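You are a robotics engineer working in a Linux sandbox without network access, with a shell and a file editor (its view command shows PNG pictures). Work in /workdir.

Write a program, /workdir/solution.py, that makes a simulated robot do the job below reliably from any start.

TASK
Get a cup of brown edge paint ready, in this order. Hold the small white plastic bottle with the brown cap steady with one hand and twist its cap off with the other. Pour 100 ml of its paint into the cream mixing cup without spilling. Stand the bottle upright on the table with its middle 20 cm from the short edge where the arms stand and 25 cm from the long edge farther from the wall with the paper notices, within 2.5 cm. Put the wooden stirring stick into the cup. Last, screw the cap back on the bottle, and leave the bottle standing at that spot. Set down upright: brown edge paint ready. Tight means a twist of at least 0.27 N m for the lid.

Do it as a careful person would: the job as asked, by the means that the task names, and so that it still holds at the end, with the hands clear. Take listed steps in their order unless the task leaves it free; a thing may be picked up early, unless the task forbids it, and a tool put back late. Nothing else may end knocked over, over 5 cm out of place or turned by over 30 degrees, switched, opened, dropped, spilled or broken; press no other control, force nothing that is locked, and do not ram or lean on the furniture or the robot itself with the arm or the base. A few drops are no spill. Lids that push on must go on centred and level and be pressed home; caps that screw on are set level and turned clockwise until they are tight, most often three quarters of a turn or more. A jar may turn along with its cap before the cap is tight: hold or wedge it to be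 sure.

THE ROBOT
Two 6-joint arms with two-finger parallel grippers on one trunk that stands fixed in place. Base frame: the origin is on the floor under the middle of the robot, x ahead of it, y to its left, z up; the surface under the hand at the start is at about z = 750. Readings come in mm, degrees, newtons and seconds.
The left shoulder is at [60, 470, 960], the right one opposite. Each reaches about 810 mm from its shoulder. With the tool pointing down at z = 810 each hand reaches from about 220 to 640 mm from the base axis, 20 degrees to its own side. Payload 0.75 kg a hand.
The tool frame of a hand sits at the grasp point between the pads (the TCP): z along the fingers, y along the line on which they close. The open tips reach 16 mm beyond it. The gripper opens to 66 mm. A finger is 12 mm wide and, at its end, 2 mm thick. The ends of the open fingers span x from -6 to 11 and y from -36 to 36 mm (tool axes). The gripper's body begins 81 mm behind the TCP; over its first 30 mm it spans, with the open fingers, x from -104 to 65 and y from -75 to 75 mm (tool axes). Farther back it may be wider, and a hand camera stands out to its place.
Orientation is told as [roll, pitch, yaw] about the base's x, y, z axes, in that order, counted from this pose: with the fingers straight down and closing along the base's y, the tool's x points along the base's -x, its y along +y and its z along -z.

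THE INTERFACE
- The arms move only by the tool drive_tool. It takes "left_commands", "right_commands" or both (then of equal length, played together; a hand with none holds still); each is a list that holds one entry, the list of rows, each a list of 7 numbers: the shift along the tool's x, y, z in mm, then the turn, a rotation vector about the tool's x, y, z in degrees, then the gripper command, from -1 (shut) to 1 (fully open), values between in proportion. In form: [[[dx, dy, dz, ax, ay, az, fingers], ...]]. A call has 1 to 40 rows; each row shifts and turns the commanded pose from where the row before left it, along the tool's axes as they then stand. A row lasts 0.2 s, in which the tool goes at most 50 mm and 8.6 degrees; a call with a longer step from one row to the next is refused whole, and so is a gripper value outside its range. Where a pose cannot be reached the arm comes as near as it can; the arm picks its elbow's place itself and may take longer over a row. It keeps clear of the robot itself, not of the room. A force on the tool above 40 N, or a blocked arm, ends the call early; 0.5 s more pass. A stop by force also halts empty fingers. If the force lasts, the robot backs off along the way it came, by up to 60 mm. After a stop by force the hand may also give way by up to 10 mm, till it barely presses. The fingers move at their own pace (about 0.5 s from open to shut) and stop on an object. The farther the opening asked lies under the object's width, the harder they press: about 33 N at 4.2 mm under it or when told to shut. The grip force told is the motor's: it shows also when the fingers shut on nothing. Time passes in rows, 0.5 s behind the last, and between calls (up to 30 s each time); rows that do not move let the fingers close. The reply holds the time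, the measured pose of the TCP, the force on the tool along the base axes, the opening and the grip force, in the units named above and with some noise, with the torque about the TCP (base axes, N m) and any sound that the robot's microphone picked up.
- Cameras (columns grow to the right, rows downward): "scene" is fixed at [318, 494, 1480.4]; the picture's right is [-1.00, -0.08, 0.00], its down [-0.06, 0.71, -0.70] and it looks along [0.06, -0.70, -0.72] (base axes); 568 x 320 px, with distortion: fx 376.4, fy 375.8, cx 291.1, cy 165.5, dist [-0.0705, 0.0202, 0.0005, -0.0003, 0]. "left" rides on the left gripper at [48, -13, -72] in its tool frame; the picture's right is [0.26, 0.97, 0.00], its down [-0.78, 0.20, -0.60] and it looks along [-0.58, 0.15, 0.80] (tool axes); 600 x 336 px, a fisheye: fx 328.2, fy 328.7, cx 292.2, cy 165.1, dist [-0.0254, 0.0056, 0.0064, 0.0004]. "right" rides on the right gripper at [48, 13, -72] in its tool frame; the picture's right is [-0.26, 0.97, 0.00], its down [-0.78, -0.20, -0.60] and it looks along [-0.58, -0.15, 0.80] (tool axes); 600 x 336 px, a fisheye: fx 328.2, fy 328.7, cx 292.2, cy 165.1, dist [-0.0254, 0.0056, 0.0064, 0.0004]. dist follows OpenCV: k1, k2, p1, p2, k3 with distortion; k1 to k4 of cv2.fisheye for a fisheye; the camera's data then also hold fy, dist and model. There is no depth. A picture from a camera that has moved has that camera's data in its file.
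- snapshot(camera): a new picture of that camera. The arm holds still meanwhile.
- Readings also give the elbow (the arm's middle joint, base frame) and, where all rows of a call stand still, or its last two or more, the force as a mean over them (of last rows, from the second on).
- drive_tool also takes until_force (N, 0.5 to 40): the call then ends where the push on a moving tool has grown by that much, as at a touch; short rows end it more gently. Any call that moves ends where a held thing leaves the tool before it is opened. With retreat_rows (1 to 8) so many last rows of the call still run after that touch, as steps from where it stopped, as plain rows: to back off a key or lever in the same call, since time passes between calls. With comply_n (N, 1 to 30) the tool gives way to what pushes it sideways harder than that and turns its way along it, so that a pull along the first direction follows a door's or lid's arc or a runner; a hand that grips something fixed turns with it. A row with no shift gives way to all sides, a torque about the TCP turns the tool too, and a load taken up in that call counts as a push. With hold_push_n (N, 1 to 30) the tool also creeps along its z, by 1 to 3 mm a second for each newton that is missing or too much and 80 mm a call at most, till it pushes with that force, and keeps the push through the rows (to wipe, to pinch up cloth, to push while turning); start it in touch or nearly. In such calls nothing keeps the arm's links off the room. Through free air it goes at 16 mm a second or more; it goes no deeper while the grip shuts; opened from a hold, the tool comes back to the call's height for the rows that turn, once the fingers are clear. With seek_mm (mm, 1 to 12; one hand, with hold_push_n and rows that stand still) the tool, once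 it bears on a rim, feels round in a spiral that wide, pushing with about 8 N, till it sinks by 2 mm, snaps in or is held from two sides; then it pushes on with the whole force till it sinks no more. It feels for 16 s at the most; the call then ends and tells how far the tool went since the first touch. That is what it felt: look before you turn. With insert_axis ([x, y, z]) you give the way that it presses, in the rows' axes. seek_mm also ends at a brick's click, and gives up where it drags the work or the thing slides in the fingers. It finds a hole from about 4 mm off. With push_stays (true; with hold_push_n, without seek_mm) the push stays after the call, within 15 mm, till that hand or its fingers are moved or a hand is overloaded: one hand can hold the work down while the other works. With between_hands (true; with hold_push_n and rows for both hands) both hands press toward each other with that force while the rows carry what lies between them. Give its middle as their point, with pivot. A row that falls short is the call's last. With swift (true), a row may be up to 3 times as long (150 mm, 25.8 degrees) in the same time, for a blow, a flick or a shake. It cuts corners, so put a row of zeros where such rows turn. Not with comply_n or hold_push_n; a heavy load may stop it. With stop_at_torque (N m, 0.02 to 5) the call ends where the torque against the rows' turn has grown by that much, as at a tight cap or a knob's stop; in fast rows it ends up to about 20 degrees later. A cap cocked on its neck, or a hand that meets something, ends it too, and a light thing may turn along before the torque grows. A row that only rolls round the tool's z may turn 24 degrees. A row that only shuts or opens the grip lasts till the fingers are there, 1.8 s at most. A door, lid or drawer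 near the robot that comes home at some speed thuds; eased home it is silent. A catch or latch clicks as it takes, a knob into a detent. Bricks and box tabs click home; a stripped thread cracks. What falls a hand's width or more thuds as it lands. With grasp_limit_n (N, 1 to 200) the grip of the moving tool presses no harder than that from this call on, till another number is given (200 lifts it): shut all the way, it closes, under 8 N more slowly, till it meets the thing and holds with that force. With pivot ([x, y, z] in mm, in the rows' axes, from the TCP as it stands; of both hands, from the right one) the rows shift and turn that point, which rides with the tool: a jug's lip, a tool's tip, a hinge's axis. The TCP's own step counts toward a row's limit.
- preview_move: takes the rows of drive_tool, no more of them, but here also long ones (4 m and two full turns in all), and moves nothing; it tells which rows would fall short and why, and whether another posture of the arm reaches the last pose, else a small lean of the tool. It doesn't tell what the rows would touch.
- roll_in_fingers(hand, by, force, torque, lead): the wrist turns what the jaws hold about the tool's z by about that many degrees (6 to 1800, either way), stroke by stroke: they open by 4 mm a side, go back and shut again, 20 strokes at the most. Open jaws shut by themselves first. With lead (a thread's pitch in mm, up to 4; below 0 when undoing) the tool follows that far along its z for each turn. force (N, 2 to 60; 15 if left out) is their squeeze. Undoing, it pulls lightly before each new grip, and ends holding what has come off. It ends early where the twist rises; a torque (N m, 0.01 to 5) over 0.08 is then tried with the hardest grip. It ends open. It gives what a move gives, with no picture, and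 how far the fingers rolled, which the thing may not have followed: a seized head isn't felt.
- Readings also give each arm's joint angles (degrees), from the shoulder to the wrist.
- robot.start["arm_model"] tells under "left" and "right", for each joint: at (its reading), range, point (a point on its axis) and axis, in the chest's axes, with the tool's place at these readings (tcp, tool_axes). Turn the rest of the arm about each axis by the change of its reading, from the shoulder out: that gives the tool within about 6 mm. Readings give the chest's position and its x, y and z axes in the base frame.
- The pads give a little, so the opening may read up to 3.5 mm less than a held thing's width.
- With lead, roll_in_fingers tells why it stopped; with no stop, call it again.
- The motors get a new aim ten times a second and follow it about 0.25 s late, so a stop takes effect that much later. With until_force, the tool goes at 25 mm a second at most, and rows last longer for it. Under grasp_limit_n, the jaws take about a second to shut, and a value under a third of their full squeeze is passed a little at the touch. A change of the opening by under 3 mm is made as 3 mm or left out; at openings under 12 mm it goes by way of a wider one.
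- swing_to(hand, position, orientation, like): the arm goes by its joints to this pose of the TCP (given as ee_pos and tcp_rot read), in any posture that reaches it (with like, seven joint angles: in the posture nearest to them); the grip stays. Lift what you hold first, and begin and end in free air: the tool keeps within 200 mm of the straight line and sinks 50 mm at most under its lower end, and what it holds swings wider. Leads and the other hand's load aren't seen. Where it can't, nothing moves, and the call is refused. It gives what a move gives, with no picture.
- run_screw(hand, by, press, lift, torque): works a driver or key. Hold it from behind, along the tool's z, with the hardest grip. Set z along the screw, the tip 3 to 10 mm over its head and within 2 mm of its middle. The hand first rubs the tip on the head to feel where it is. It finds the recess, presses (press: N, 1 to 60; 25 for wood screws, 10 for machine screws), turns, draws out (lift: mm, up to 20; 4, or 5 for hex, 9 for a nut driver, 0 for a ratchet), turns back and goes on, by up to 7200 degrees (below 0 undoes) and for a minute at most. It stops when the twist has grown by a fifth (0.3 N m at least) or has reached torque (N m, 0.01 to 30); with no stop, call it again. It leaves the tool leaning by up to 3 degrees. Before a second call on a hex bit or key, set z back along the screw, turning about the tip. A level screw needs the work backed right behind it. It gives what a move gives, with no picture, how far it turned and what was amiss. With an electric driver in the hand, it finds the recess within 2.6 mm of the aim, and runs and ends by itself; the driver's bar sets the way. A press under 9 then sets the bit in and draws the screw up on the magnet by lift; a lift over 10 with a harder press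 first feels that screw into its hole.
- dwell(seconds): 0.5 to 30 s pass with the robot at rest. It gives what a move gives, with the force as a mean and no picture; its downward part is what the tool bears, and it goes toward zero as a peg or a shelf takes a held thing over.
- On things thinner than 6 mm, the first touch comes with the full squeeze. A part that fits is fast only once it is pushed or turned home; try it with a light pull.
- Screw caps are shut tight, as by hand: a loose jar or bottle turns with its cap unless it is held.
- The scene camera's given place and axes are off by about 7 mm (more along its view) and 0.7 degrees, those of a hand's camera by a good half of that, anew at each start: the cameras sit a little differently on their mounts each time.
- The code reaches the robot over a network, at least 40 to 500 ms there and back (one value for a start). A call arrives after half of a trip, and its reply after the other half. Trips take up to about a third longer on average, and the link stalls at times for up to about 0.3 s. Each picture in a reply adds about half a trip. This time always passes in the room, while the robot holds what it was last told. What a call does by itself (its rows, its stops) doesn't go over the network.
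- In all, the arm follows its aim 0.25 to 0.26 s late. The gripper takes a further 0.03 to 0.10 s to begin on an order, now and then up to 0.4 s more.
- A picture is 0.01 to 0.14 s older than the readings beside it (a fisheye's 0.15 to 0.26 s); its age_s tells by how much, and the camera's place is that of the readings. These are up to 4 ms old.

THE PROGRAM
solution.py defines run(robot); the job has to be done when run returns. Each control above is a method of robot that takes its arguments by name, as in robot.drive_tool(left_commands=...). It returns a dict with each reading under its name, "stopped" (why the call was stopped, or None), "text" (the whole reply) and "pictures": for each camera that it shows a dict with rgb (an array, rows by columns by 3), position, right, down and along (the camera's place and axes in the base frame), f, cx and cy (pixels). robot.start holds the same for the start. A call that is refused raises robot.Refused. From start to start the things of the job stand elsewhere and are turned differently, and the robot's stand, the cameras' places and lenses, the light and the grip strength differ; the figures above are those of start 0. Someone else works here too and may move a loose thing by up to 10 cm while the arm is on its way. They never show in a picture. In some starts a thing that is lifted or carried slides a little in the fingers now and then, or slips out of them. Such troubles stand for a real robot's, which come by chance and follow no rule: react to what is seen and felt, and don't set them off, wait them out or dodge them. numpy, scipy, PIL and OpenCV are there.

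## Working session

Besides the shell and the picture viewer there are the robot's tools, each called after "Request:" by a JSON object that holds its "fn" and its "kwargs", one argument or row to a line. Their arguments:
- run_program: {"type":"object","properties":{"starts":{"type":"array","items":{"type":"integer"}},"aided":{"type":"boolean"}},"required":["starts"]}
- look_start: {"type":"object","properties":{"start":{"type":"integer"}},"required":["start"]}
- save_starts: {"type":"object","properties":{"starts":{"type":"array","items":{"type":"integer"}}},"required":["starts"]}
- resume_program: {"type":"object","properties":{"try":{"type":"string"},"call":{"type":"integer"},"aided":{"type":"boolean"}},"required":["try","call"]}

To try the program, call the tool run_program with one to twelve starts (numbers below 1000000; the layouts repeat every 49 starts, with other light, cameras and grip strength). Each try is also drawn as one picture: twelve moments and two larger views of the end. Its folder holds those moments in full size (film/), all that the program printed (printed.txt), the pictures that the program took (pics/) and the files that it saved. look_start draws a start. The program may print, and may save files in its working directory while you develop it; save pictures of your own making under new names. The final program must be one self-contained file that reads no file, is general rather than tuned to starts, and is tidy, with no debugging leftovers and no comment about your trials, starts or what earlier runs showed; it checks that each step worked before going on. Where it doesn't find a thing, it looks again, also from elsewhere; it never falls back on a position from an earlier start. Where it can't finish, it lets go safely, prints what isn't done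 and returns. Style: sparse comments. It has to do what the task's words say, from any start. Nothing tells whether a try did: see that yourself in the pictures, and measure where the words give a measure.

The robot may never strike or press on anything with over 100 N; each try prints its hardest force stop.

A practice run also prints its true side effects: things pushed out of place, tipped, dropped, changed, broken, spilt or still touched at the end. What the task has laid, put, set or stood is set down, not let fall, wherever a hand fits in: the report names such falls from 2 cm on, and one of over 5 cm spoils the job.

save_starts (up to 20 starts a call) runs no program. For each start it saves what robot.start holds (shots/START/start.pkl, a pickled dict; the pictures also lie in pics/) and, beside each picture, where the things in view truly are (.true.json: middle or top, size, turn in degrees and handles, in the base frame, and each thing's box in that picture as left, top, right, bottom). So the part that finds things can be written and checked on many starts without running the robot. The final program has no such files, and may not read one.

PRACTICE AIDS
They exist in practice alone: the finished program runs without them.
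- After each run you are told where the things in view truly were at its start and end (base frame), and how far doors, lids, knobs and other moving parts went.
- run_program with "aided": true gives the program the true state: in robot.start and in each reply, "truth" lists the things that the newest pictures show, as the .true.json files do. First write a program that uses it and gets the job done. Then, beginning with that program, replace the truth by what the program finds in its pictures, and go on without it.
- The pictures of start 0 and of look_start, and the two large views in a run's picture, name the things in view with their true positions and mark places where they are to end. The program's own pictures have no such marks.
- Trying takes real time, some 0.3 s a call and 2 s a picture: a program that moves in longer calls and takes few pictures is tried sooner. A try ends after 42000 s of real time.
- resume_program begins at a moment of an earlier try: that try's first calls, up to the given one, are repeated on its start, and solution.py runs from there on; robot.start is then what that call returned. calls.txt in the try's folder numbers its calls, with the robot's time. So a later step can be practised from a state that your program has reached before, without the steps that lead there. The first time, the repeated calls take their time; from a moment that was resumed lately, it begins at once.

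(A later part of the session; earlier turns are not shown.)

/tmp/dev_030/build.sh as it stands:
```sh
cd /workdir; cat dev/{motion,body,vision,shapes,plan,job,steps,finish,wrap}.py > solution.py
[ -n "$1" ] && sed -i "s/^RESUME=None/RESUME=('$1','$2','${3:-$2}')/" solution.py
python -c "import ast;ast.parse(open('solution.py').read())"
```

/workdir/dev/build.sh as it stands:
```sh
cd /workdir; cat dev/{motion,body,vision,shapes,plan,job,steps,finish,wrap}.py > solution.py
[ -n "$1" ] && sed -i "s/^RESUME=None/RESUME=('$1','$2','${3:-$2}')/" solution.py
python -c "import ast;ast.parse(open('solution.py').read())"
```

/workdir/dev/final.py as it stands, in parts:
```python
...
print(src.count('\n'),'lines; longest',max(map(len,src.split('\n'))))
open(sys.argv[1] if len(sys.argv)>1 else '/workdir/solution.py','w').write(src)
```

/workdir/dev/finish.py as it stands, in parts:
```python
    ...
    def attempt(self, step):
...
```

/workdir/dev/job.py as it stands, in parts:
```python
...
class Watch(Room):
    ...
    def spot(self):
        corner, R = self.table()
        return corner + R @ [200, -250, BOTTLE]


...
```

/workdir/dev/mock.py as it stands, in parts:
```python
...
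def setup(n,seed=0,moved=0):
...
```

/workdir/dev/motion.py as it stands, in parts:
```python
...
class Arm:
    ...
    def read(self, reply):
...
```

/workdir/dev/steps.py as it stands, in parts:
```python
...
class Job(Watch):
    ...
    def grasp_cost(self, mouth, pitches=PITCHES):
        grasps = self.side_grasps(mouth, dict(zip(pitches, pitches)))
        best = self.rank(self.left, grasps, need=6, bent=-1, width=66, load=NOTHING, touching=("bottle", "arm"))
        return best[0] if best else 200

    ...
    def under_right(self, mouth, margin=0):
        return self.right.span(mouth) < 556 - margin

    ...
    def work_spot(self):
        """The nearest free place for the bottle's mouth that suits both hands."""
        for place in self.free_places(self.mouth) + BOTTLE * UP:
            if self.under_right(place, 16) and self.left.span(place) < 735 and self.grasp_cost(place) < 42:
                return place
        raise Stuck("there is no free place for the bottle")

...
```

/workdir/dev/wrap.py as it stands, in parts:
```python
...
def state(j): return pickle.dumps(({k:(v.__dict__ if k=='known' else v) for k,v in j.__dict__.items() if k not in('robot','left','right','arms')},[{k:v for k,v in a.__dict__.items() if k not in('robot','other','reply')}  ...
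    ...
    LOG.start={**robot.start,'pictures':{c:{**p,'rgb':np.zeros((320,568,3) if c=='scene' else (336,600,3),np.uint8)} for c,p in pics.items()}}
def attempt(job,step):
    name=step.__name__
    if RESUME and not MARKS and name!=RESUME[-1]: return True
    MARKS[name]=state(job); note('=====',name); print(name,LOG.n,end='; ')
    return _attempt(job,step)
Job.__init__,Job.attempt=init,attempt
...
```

```bash
cd /workdir && export OMP_NUM_THREADS=1 && cat > dev/q19.py <<'EOF'
import sys; sys.argv=sys.argv[:1]+sys.argv[1:]
src=open('/workdir/dev/mock.py').read().split("if __name__")[0]; exec(src)
n=int(sys.argv[1])
for seed in range(int(sys.argv[2]),int(sys.argv[3])):
    j=setup(n,seed); j.attempt(j.survey); j.attempt(j.make_room)
    c=j.grasp_cost(j.mouth)
    try: w=j.work_spot()[:2].round()
    except Stuck as e: w='none'
    print(seed,j.left.offset.round(1),round(c),round(j.grasp_cost(j.spot())),j.under_right(j.mouth),w,flush=True)
EOF
time python dev/q19.py 32 0 25
```

```text
0 [0. 0. 0. 0. 0. 0.] 15 16 True [353. -64.]
1 [ 0.8 -1.3 -0.8  2.9 -1.2 -5.7] 15 15 True [354. -63.]
2 [-0.8  0.1  0.6 -2.5 -2.7  1.6] 15 15 True [356. -62.]
3 [ 1.3  0.6 -0.1  1.9  1.4  2.3] 15 16 True [353. -63.]
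4 [ 1.8 -0.4 -2.4  4.9 -2.2 -2.3] 15 15 True [355. -68.]
5 [ 1.9 -0.   0.   0.1  3.3 -1.7] 16 16 True [354. -63.]
6 [ 1.   0.4 -0.1  0.4  0.6  2.7] 15 16 True [348. -67.]
7 [ 1.  -1.1  1.1 -1.5  0.  -0.5] 15 15 True [351. -71.]
8 [ 0.7 -1.7  1.4 -0.8  0.3 -2.5] 16 16 True [348. -63.]
9 [-0.9 -0.1 -1.3 -0.3 -0.8 -0.4] 15 15 True [352. -65.]
10 [-1.1 -0.   2.   1.9 -3.7 -2.1] 15 15 True [353. -59.]
11 [ 0.8 -0.4 -0.5 -0.6  1.8  2.7] 15 16 True [351. -60.]
12 [-1.   0.5  0.7  2.2  2.1 -0.3] 15 16 True [348. -68.]
13 [-0.7 -0.7 -1.6 -4.1  0.1  3.1] 16 15 True [349. -63.]
14 [ 0.2 -0.9  0.3  1.1 -1.1 -2.8] 17 17 True [354. -64.]
15 [ 0.4 -1.4  0.4 -3.6  1.4  0.7] 15 16 True [352. -65.]
16 [ 0.5  0.3  0.9 -1.7  4.6 -2.2] 16 16 True [350. -66.]
17 [-0.6  0.7 -0.4  2.  -2.8 -2.7] 15 15 True [351. -62.]
18 [-0.4 -0.   0.1 -0.6 -2.  -0.7] 15 15 True [350. -64.]
19 [0.6 0.4 2.4 2.2 5.3 0.8] 16 16 True [355. -68.]
20 [ 0.6  0.4  1.8  1.3 -0.9 -3.2] 15 16 True [352. -69.]
21 [ 0.4  0.8  0.4  4.5  2.5 -0.3] 15 16 True [351. -61.]
22 [-0.6  0.9 -2.9 -0.6  1.6  2.7] 15 15 True [352. -64.]
23 [ 0.2  0.4  1.3  0.5 -0.6 -1.1] 15 16 True [351. -63.]
24 [-1.8 -0.2  0.1 -1.3  3.3 -1. ] 15 16 True [355. -62.]
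real	1m17.259s
user	1m16.101s
sys	0m1.268s
```

```bash
cd /workdir && cat dev/motion.py | sed -n 1,330p
```

```text
import collections
import contextlib
import itertools
import math

import cv2
import numpy as np

UP = np.array([0.0, 0.0, 1.0])
DOWN = np.diag([-1.0, 1.0, -1.0])
NOTHING = np.zeros((0, 4))


def rot(v):
    return cv2.Rodrigues(np.radians(np.asarray(v, float)))[0]


def rotvec(R):
    w = np.array([R[2, 1] - R[1, 2], R[0, 2] - R[2, 0], R[1, 0] - R[0, 1]]) / 2
    s, c = np.linalg.norm(w), (np.trace(R) - 1) / 2
    if s < 1e-4 and c < 0:
        return np.degrees(cv2.Rodrigues(R)[0].ravel())
    return w * math.degrees(math.atan2(s, c)) / max(s, 1e-12)


def rx(a):
    c, s = math.cos(math.radians(a)), math.sin(math.radians(a))
    return np.array([[1, 0, 0], [0, c, -s], [0, s, c]])


def ry(a):
    c, s = math.cos(math.radians(a)), math.sin(math.radians(a))
    return np.array([[c, 0, s], [0, 1, 0], [-s, 0, c]])


def rz(a):
    c, s = math.cos(math.radians(a)), math.sin(math.radians(a))
    return np.array([[c, -s, 0], [s, c, 0], [0, 0, 1]])


def unit(v):
    v = np.asarray(v, float)
    return v / np.maximum(np.linalg.norm(v, axis=-1, keepdims=True), 1e-12)


def norm(v):
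    return float(np.linalg.norm(v))


def between(a, b):
    """The least turn that takes direction a to direction b."""
    w = np.cross(a, b)
    return rot(unit(w) * math.degrees(math.atan2(norm(w), a @ b)))


def bearing(v):
    return math.degrees(math.atan2(v[1], v[0]))


def aim(heading, pitch, roll=0.0):
    """Tool axes with z toward heading, pitched down, and the camera underneath."""
    return rz(heading) @ ry(pitch - 90) @ DOWN @ rz(roll)


def wrap(a):
    return (a + 180.0) % 360.0 - 180.0


class Stuck(Exception):
    pass


class Arm:
    FLANGE = np.array([[0.0, 0, 1], [0, 1, 0], [-1, 0, 0]])
    UPPER, FORE, HAND, CRANK = 305.9, 300.0, 200.0, 11.31
    LOW = np.array([-172.0, -100, 16, -172, -102, -172])
    HIGH = np.array([172.0, 68.5, 170, 172, 123, 172])
    LAG = np.array([[-0.15, -0.55, -0.65, -0.25, 0.05, -0.25], [0.15, 1.6, 0.35, 0.25, 0.5, 0.25]])
    SPREAD = np.array([0.25, 1.1, 0.5, 0.3, 0.5, 0.3])
    FINE = np.array([0.05, 0.07, 0.1, 0.2, 0.2, 0.2])

    def __init__(self, robot, name):
        self.robot, self.name = robot, name
        self.sign = np.array([-1, 1, 1, -1, 1, -1]) if name == "left" else np.ones(6)
        self.shoulder = np.array([60.0, 470.0 if name == "left" else -470.0, 960.0])
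        self.fingers, self.lag, self.offset = 1.0, self.LAG.copy(), np.zeros(6)
        self.other, self.holds, self.load = None, None, NOTHING
        self.read(robot.start)
        self.resync()

    def forward(self, q):
        turn = rz(q[0])
        elbow = self.shoulder + self.UPPER * (turn @ ry(q[1] + self.CRANK - 90))[:, 0]
        fore = turn @ ry(q[1] + q[2] - 90)
        R = fore @ rx(q[3]) @ ry(q[4]) @ rx(q[5]) @ self.FLANGE
        return elbow + self.FORE * fore[:, 0] + self.HAND * R[:, 2], R

    def inverse(self, p, R, near):
        d = p - self.HAND * R[:, 2] - self.shoulder
        bend = math.acos(max(-1, min(1, (d @ d - self.UPPER**2 - self.FORE**2) / (2 * self.UPPER * self.FORE))))
        rise = math.atan2(d[2], math.hypot(d[0], d[1])) + math.atan2(self.FORE * math.sin(bend), self.UPPER + self.FORE * math.cos(bend))
        arm = [bearing(d), 90 - self.CRANK - math.degrees(rise), math.degrees(bend) + self.CRANK]
        W = (rz(arm[0]) @ ry(arm[1] + arm[2] - 90)).T @ R @ self.FLANGE.T
        b = math.degrees(math.acos(max(-1, min(1, W[0, 0]))))
        a, c = math.degrees(math.atan2(W[1, 0], -W[2, 0])), math.degrees(math.atan2(W[0, 1], W[0, 2]))
        wrists = np.array([(a, b, c), (a + 180, -b, c + 180)])
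        wrists[:, ::2] = near[3::2] + wrap(wrists[:, ::2] - near[3::2])
        return np.r_[arm, wrists[np.abs(wrists - near[3:]).sum(1).argmin()]]

    def span(self, point):
        return norm((point - self.shoulder)[:2])

    def fk(self, q):
        """The tool's true pose at these joint readings, which are off by self.offset."""
        return self.forward(q + self.offset)

    def ik(self, p, R, near, slack=0.0):
        q = self.inverse(p, R, near + self.offset) - self.offset
        return q if (q > self.LOW - slack).all() and (q < self.HIGH + slack).all() else None

    def balls(self, q=None, width=None, load=None):
        q = self.q if q is None else q
        p, R = self.fk(q)
        elbow = self.shoulder + self.UPPER * (rz(q[0]) @ ry(q[1] + self.CRANK - 90))[:, 0]
        hand = hand_balls(self.width if width is None else width, np.sign(self.shoulder[1]))
        return np.vstack([chain(p - self.HAND * R[:, 2], elbow, [32, 38, 42, 32, 28, 28, 32, 42]),
                          chain(elbow, self.shoulder, [42, 40, 36, 36, 36, 45]), placed(np.vstack([hand, self.load if load is None else load]), p, R)])

    def strain(self, path):
        """A cost for nearing a straight wrist, a straight elbow or a joint's end."""
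        q = np.array(path)
        ends = np.maximum(0, 9 - np.minimum(q - self.LOW, self.HIGH - q)).sum(1)
        return float((np.maximum(0, 22 - np.abs(q[:, 4])) + 0.6 * np.maximum(0, 45 - q[:, 2]) + 2 * ends).max())

    def traces(self, poses, start):
        """Joint paths through the poses: onward from start, or else one for each posture of the wrist."""
        firsts = [start]
        if start is None:
            q = self.inverse(*poses[0], np.zeros(6))
            firsts = [wrap(q), wrap(q * [1, 1, 1, 1, -1, 1] + [0, 0, 0, 180, 0, 180])]
        for q in firsts:
            path = []
            for p, R in poses:
                q, last = self.ik(p, R, q), q
                if q is None or np.abs(q - last).max() > 70:
                    break
                path.append(q)
            else:
                yield path

    def folded(self, inward):
        return np.array([inward * self.sign[0], -40, 135, 0, 80, np.clip(self.goal[5], -90, 90)])

    def detours(self, start, q):
        """Joint paths to q, more or less raised, on which the wrist is only straightened while it does not turn."""
        if start[4] * q[4] > (200 if np.abs(q - start)[[3, 5]].max() > 25 else 0):
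            yield [start, q]
        for raised in itertools.product((0, 12, 25, 40), repeat=2):
            ends = np.array([start, q]) - np.outer(raised, [0, 1, 0, 0, 0, 0])
            side, spare = np.sign(ends[:, 4]), np.maximum(np.abs(ends[:, 4]) - 20, 0)
            ends[:, 1], ends[:, 4] = np.maximum(ends[:, 1], -70), side * (20 + spare)
            if side[0] == side[1]:
                yield [start, *ends, q]
            for share in (spare[0] / max(spare.sum(), 1), 0, 1) if side[0] != side[1] else ():
                middle = np.tile(ends[0] + share * (ends[1] - ends[0]), (2, 1))
                middle[:, 4] = 20 * side
                yield [start, ends[0], *middle, ends[1], q]

    def read(self, reply):
        roll, pitch, yaw = reply[self.name + "_tcp_rot"]
        joints = np.delete(np.array(reply[self.name + "_joint angles"], float), 2) * self.sign
        self.q = self.inverse(np.array(reply[self.name + "_ee_pos"], float), rz(yaw) @ ry(pitch) @ rx(roll) @ DOWN, joints)
        self.p, self.R = self.fk(self.q)
        self.reply, self.width = reply, reply[self.name + "_grip_width"]
        self.twist = -np.array(reply[self.name + "_torque"]) @ self.R[:, 2]
        self.force = np.array(reply.get(self.name + "_mean force", reply[self.name + "_ft_force"]), float)  #D

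    def call(self, control, **arguments):
        reply = getattr(self.robot, control)(**arguments)
        self.read(reply)
        self.other.read(reply)

    def resync(self):
        self.cmd, self.goal = self.q.copy(), self.q.copy()

    def rows(self, path):
        rows, last = [], self.cmd
        for q in path:
            (p, R), (p1, R1) = self.forward(last), self.forward(q)
            n = int(max(np.linalg.norm(p1 - p) / 46, np.linalg.norm(rotvec(R.T @ R1)) / 8.3)) + 1
            for step in np.linspace(last, q, n + 1)[1:]:
                p1, R1 = self.forward(step)
                rows.append([*map(float, R.T @ (p1 - p)), *map(float, rotvec(R.T @ R1)), float(self.fingers)])
                p, R = p1, R1
            last = q
        return rows

    def play(self, path, **options):
        """Run a path of joint commands; tells why it was stopped, if it was."""
        rows = self.rows(path)
        for i in range(0, len(rows), 40):
            self.call("drive_tool", **{self.name + "_commands": [rows[i:i + 40]]}, **options)
            if self.reply["stopped"]:
                self.resync()
                return self.reply["stopped"]
            if any("out of reach" in key for key in self.reply):
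                note("FELL SHORT", [v for k, v in self.reply.items() if "reach" in k])  #D
                return self.swing(self.q) or "a pose was out of reach"
        self.cmd = np.array(path[-1])
        if np.abs(self.cmd - self.q).max() > 25:
            self.cmd, self.goal = [self.inverse(*self.forward(q), self.q) for q in (self.cmd, self.goal)]
        return None

    def swing(self, q):
        """Go to q by the joints, which also sets the commanded pose anew."""
        command = q - self.lag.mean(0)
        p, R = self.forward(command)
        R = R @ DOWN
        angles = [bearing(R[2, :0:-1]), -math.degrees(math.asin(np.clip(R[2, 0], -1, 1))), bearing(R[:, 0])]
        self.call("swing_to", hand=self.name, position=p.tolist(), orientation=angles, like=np.insert(q * self.sign, 2, 0).tolist())
        self.cmd, self.goal = (self.q, self.q) if self.reply["stopped"] else (command, q)
        return self.reply["stopped"]

    def pace(self, points, speed, turn):
        """Resample a chain of joint positions into rows, easing in and out."""
        points = np.array(points)
        fine = np.vstack([np.linspace(a, b, max(2, int(np.abs(b - a).max() / 2) + 2))[:-1]
                          for a, b in zip(points, points[1:])] + [points[-1:]])
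        poses = [self.fk(q) for q in fine]
        cost = [max(np.linalg.norm(b[0] - a[0]) / speed, np.linalg.norm(rotvec(a[1].T @ b[1])) / turn,
                    np.abs(qb - qa).max() / 9, 1e-6) for a, b, qa, qb in zip(poses, poses[1:], fine, fine[1:])]
        along = np.r_[0, np.cumsum(cost)]
        n = int(math.ceil(along[-1])) + (2 if along[-1] > 0.6 else 0)
        steps = np.minimum(np.minimum(np.arange(1, n + 1), np.arange(n, 0, -1)) / 2.5, 1)
        at = np.cumsum(steps) / steps.sum() * along[-1]
        return np.array([np.interp(at, along, fine[:, j]) for j in range(6)]).T

    def line(self, p, R):
        """The joint path along a straight line to this pose, as far as the arm reaches, and what share of the line that is."""
        path, (p0, R0) = [self.goal], self.fk(self.goal)
        turn = rotvec(R0.T @ R)
        n = int(max(norm(p - p0) / 8, norm(turn) / 3)) + 1
        for t in np.arange(1, n + 1) / n:
            q = self.ik(p0 + t * (p - p0), R0 @ rot(t * turn), path[-1], 1.4)
            if q is None:
                break
            path.append(q)
        return path, (len(path) - 1) / n

    def drive(self, path, free=True, **options):
        """Lead each joint by the lag that its friction causes, and in free air learn that lag."""
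        at, command, way, commands = self.q, self.cmd, np.zeros(6), []
        turned = at
        for q in path:
            step = np.sign(q - at) * (np.abs(q - at) > self.FINE)
            turned = np.where(step * way < 0, at, turned)
            way, at = np.where(step != 0, step, way), np.where(step != 0, q, at)
            command = np.where(step > 0, q - self.lag[0], np.where(step < 0, q - self.lag[1], command))
            commands.append(command)
        self.goal = np.array(path[-1])
        stopped = self.play(commands, **options)
        if free and not stopped:
            short = at - self.q
            stuck = (self.q - turned) * way < 0.05
            change = np.where(stuck, way * np.maximum(np.abs(short), 0.08 * (self.LAG[1] - self.LAG[0])), 0.7 * short)
            self.lag = np.clip(self.lag - change * [way > 0, way < 0], self.LAG - self.SPREAD, self.LAG + self.SPREAD)
        return stopped

    def follow(self, points, speed=30.0, turn=6.0, **options):
        points = np.array([self.goal, *points])
        # Rows cannot take the wrist through straight.
        for i in np.flatnonzero(points[:-1, 4] * points[1:, 4] < 0):
            a, b = points[i:i + 2]
            before, after = [a + (b - a) * np.clip((a[4] - bend * np.sign(a[4])) / (a[4] - b[4]), 0, 1) for bend in (20, -20)]
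            return (self.follow([*points[1:i + 1], before], speed, turn, **options) or self.swing(after)
                    or self.follow(points[i + 1:], speed, turn, **options))
        return self.drive(self.pace(points, speed, turn), **options)

    def go(self, p, R=None, settle=0.0, least=1.0, **options):
        path, share = self.line(np.asarray(p, float), self.fk(self.goal)[1] if R is None else R)
        if share < least:
            raise Stuck(f"the {self.name} hand cannot reach {np.round(p)}")
        stopped = self.follow(path, **options)
        if settle and not stopped:
            self.settle(settle)
        return stopped

    def settle(self, tolerance):
        """Close in on the goal; sticky joints overshoot, so less is asked with each try."""
        p, R = self.fk(self.goal)
        for enough in tolerance * np.array([1, 1, 1, 1.3, 1.7, 2.1, 2.5]):
            if norm(self.p - p) < enough and norm(rotvec(R.T @ self.R)) < 0.6 * enough:
                break
            self.drive([self.goal])

    def relax(self):
        """Command the middle of each joint's friction band, so that the arm does not creep."""
        self.play([self.q - self.lag.mean(0)])
        self.goal = self.q.copy()

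    def grip(self, opening, rows=1, **options):
        self.fingers = float(np.clip(opening / 33.0 - 1, -1, 1))
        return self.play([self.cmd] * rows, **options)
```

```bash
cd /workdir && bash dev/build.sh && python - <<'EOF'
s=open('/workdir/solution.py').read()
s=s.replace("def attempt(job,step):\n    name=step.__name__\n","def attempt(job,step):\n    name=step.__name__\n    if name not in('survey','make_room'):\n        MARKS[name]=state(job); return True\n")
open('/workdir/solution.py','w').write(s)
EOF
grep -n "MARKS\[name\]" solution.py; python dev/pm.py 038_start19632 6 9 12 16 19 24 30 33 38 41 44 47 50 55 2>&1 | tail -3; cat dev/pm.py
```

```text
2211:        MARKS[name]=state(job); return True
2213:    MARKS[name]=state(job); note('=====',name); print(name,LOG.n,end='; ')
import sys,glob,cv2,numpy as np
d=glob.glob('/workdir/runs/*'+sys.argv[1])[-1]; ims=[]
for i in sys.argv[2:]:
    f=glob.glob(f'{d}/pics/{int(i):03d}_*.png')[-1]; im=cv2.resize(cv2.imread(f),(600,336)); cv2.putText(im,str(i),(4,16),0,.5,(255,0,0),2); ims.append(im)
while len(ims)%3: ims.append(ims[0]*0)
cv2.imwrite('/workdir/view/a.png',np.vstack([np.hstack(ims[i:i+3]) for i in range(0,len(ims),3)]))
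```

Request:
{"fn": "run_program", "kwargs": {
  "starts": [19632],
  "aided": true
}}

```text
start 19632: the program ran to its end; ended at 130 s after 43 calls; force stops 0; side effects: none; picture: runs/039_start19632/film.png
truly, at the start (base frame, mm): brown paint bottle middle [353.0, -64.0, 824.0], turned 108.0 degrees; mixing cup middle [519.0, -4.0, 795.0], turned 6.0 degrees; steel table top [830.0, -220.0, 750.0], turned -90.0 degrees; stirring stick middle [245.0, 24.0, 752.0], turned 46.0 degrees; lid middle [353.0, -64.0, 893.0], turned 108.0 degrees; leather tab middle [339.0, -273.0, 751.0], turned -40.0 degrees; leather tab middle [347.0, -286.0, 753.0], turned -79.0 degrees; leather tab middle [399.0, -224.0, 751.0], turned -45.0 degrees; leather tab middle [382.0, -270.0, 754.0], turned 33.0 degrees; leather tab middle [370.0, -275.0, 752.0], turned 75.0 degrees; leather tab middle [246.0, -286.0, 751.0], turned -66.0 degrees; leather tab middle [270.0, -297.0, 751.0], turned -68.0 degrees; leather tab middle [419.0, -258.0, 758.0], turned 1.0 degrees; leather tab middle [409.0, -277.0, 757.0], turned 5.0 degrees; leather tab middle [416.0, -268.0, 756.0], turned -33.0 degrees; leather tab middle [378.0, -317.0, 761.0], turned 74.0 degrees
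truly, at the end (base frame, mm): brown paint bottle middle [356.0, -62.0, 824.0], turned 117.0 degrees; mixing cup middle [519.0, -4.0, 795.0], turned 6.0 degrees; steel table top [830.0, -220.0, 750.0], turned -90.0 degrees; stirring stick middle [245.0, 24.0, 752.0], turned 46.0 degrees; pink paint box flap middle [264.0, -452.0, 807.0], turned to -0.0 degrees (shut 0.0, open 115.0); edge paint box middle [260.0, -494.0, 788.0], turned -95.0 degrees; pink box roller middle [258.0, -524.0, 794.0], turned to 0.0 degrees (shut 0.0, open 360.0); round bamboo stand middle [274.0, -499.0, 759.0], turned -90.0 degrees; leather tab middle [240.0, -368.0, 751.0], turned -58.0 degrees; leather tab middle [325.0, -418.0, 755.0], turned -63.0 degrees; leather tab middle [319.0, -396.0, 754.0], turned -45.0 degrees; leather tab middle [321.0, -375.0, 760.0], turned -30.0 degrees; leather tab middle [343.0, -399.0, 759.0], turned -43.0 degrees; leather tab middle [332.0, -376.0, 758.0], turned 3.0 degrees; leather tab middle [323.0, -382.0, 753.0], turned -13.0 degrees; leather tab middle [344.0, -436.0, 755.0], turned -35.0 degrees
truly, parts that move: pink paint box flap turns from 0 (shut) to 115 (open) degrees: -0 at the start, -0 to -0 on the way, -0 at the end; pink box roller turns from 0 (shut) to 360 (open) degrees: 0 at the start, 0 to 0 on the way, 0 at the end
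survey 0; make_room 43; Brown edge paint ready: 0 ml in the cup, the cap turned to 0.00 N m, the bottle 481 mm from its spot.
```

```bash
cd /workdir && cat runs/039_start19632/notes.txt | cut -c1-220; python dev/pm.py 039_start19632 1 2 $(ls runs/039_start19632/pics | grep png | grep -v "^00[012]" | cut -c1-3 | head -10)
```

```text
#0 0s ===== survey
      scene truth bottle[353, -64, 824]/0 cup[519, -4, 795]/0 stick[245, 24, 752]/0 lid[353, -64, 893]/0
#1 0s learn scene bottle True [-805.   362.1   -0.     0.3   -0.2] 8.6
      scene truth bottle[353, -64, 824]/0 cup[519, -4, 795]/0 stick[245, 24, 752]/0 lid[353, -64, 893]/0
#2 0s learn scene cup True [-509.6    9.8    0.1    0.5   -0.2] 2.9
#3 6s plan look 34 gap 50 [-51.  45.  52.  -8.  40. -36.]
      left truth bottle[353, -64, 824]/0 cup[519, -4, 795]/0 stick[245, 24, 752]/0 lid[353, -64, 893]/0
#5 10s learn left cup True [ -2.7 -10.8   4.3   0.5   2.2] 1.4
#5 10s plan look 48 gap 50 [-47.  44.  55.  21.  40.  54.]
      left truth bottle[353, -64, 824]/0 cup[519, -4, 795]/0 stick[245, 24, 752]/0 lid[353, -64, 893]/0
#7 15s plan look 53 gap 50 [-61.  49.  58.  88.  37.  87.]
      left truth bottle[353, -64, 824]/0 cup[519, -4, 795]/0 stick[245, 24, 752]/0 lid[353, -64, 893]/0
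#9 20s plan look 74 gap 50 [-29.  54.  54. -80.  56.  -7.]
      left truth bottle[353, -64, 824]/0 cup[519, -4, 795]/0 stick[245, 24, 752]/0 lid[353, -64, 893]/0
#12 32s learn left cup True [-3.3 -2.3 -6.1 -1.1  1.8] 6.4
#12 32s plan look 91 gap 50 [ -26.   59.   46.  -91.   40. -114.]
      left truth bottle[353, -64, 824]/0 cup[519, -4, 795]/0 stick[245, 24, 752]/0
#14 38s learn left cup True [-3.   0.7 -1.   0.7  1.7] 5.5
#14 38s plan look 99 gap 50 [ -47.   44.   55. -160.  -37. -127.]
      left truth bottle[353, -64, 824]/0 cup[519, -4, 795]/0 stick[245, 24, 752]/0 lid[353, -64, 893]/0
#18 48s dq 6 [-0.8  0.4 -0.6  1.1 -1.1  2.3] [0.7 0.4 0.8 0.5 0.6 0.8]
#18 48s plan look 7 gap 50 [-46.   5. 109. -49.  60. -77.]
      left truth bottle[353, -64, 824]/0 cup[519, -4, 795]/0 stick[245, 24, 752]/0 lid[353, -64, 893]/0
#22 58s corner [203.67 161.91  -0.68  -0.27] 40 37
#22 58s plan look 8 gap 47 [-64.  33.  83.   2.  93.  21.]
      left truth bottle[353, -64, 824]/0 cup[519, -4, 795]/0 stick[245, 24, 752]/0 lid[353, -64, 893]/0
#24 65s corner [207.25 160.84  -0.49  -0.29] 38 32
#24 65s learn left table True [-207.3 -160.8    0.5    0.3] 0.9
#25 72s plan look 39 gap 50 [ 17.   7. 132. 151.  36.  -2.]
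      right truth bottle[353, -64, 824]/0 cup[519, -4, 795]/0 stick[245, 24, 752]/0
#27 79s learn right cup True [-4.5  2.   2.1 -0.4 -1.5] 0.7
#27 79s plan look 43 gap 50 [  -3.   49.   42.   36.   81. -130.]
      right truth bottle[353, -64, 824]/0 cup[519, -4, 795]/0 stick[245, 24, 752]/0 lid[820, -355, 893]/0
#29 87s learn right cup True [-0.4 -2.5 -4.6 -0.2 -0.6] 0.4
#29 87s plan look 49 gap 50 [ 20.  30.  56.   9.  86. -12.]
      right truth bottle[353, -64, 824]/0 cup[519, -4, 795]/0 stick[245, 24, 752]/0
#31 93s learn right cup True [ 1.2 -2.6  1.3  0.2 -0.3] 0.3
#31 93s plan look 59 gap 50 [ 54.  28.  84. -49.  51. 133.]
      right truth bottle[353, -64, 824]/0 cup[519, -4, 795]/0 stick[245, 24, 752]/0 lid[353, -64, 893]/0
#33 99s plan look 63 gap 50 [ 58.  29.  92. -66.  75.   0.]
      right truth bottle[353, -64, 824]/0 cup[519, -4, 795]/0 stick[245, 24, 752]/0 lid[353, -64, 893]/0
#35 106s learn right cup True [0.3 0.2 0.  0.7 0.2] 0.6
#35 106s plan look 70 gap 50 [ -10.   41.   75. -101.  -65.  -62.]
      right truth bottle[356, -62, 824]/0 cup[519, -4, 795]/0 stick[245, 24, 752]/0 lid[820, -355, 893]/0
#39 117s learn right cup True [-0.6 -1.8  1.3  0.5 -0.7] 0.6
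#39 117s dq 6 [ 0.  -0.   0.2 -0.7 -0.1  1.7] [0.2 0.3 0.4 0.2 0.2 0.6]
      scene truth bottle[356, -62, 824]/0 cup[519, -4, 795]/0 stick[245, 24, 752]/0
#43 129s learn scene cup True [ 0.3  0.4  0.1  0.5 -0.3] 0.0
#43 129s survey [ 802.94 -361.07  898.  ] [518.12  -7.3  840.  ] [207.33 160.46  -0.42] [405.51 -90.99 898.  ] 0
#43 129s ===== make_room
#43 129s cpu 8.09
```

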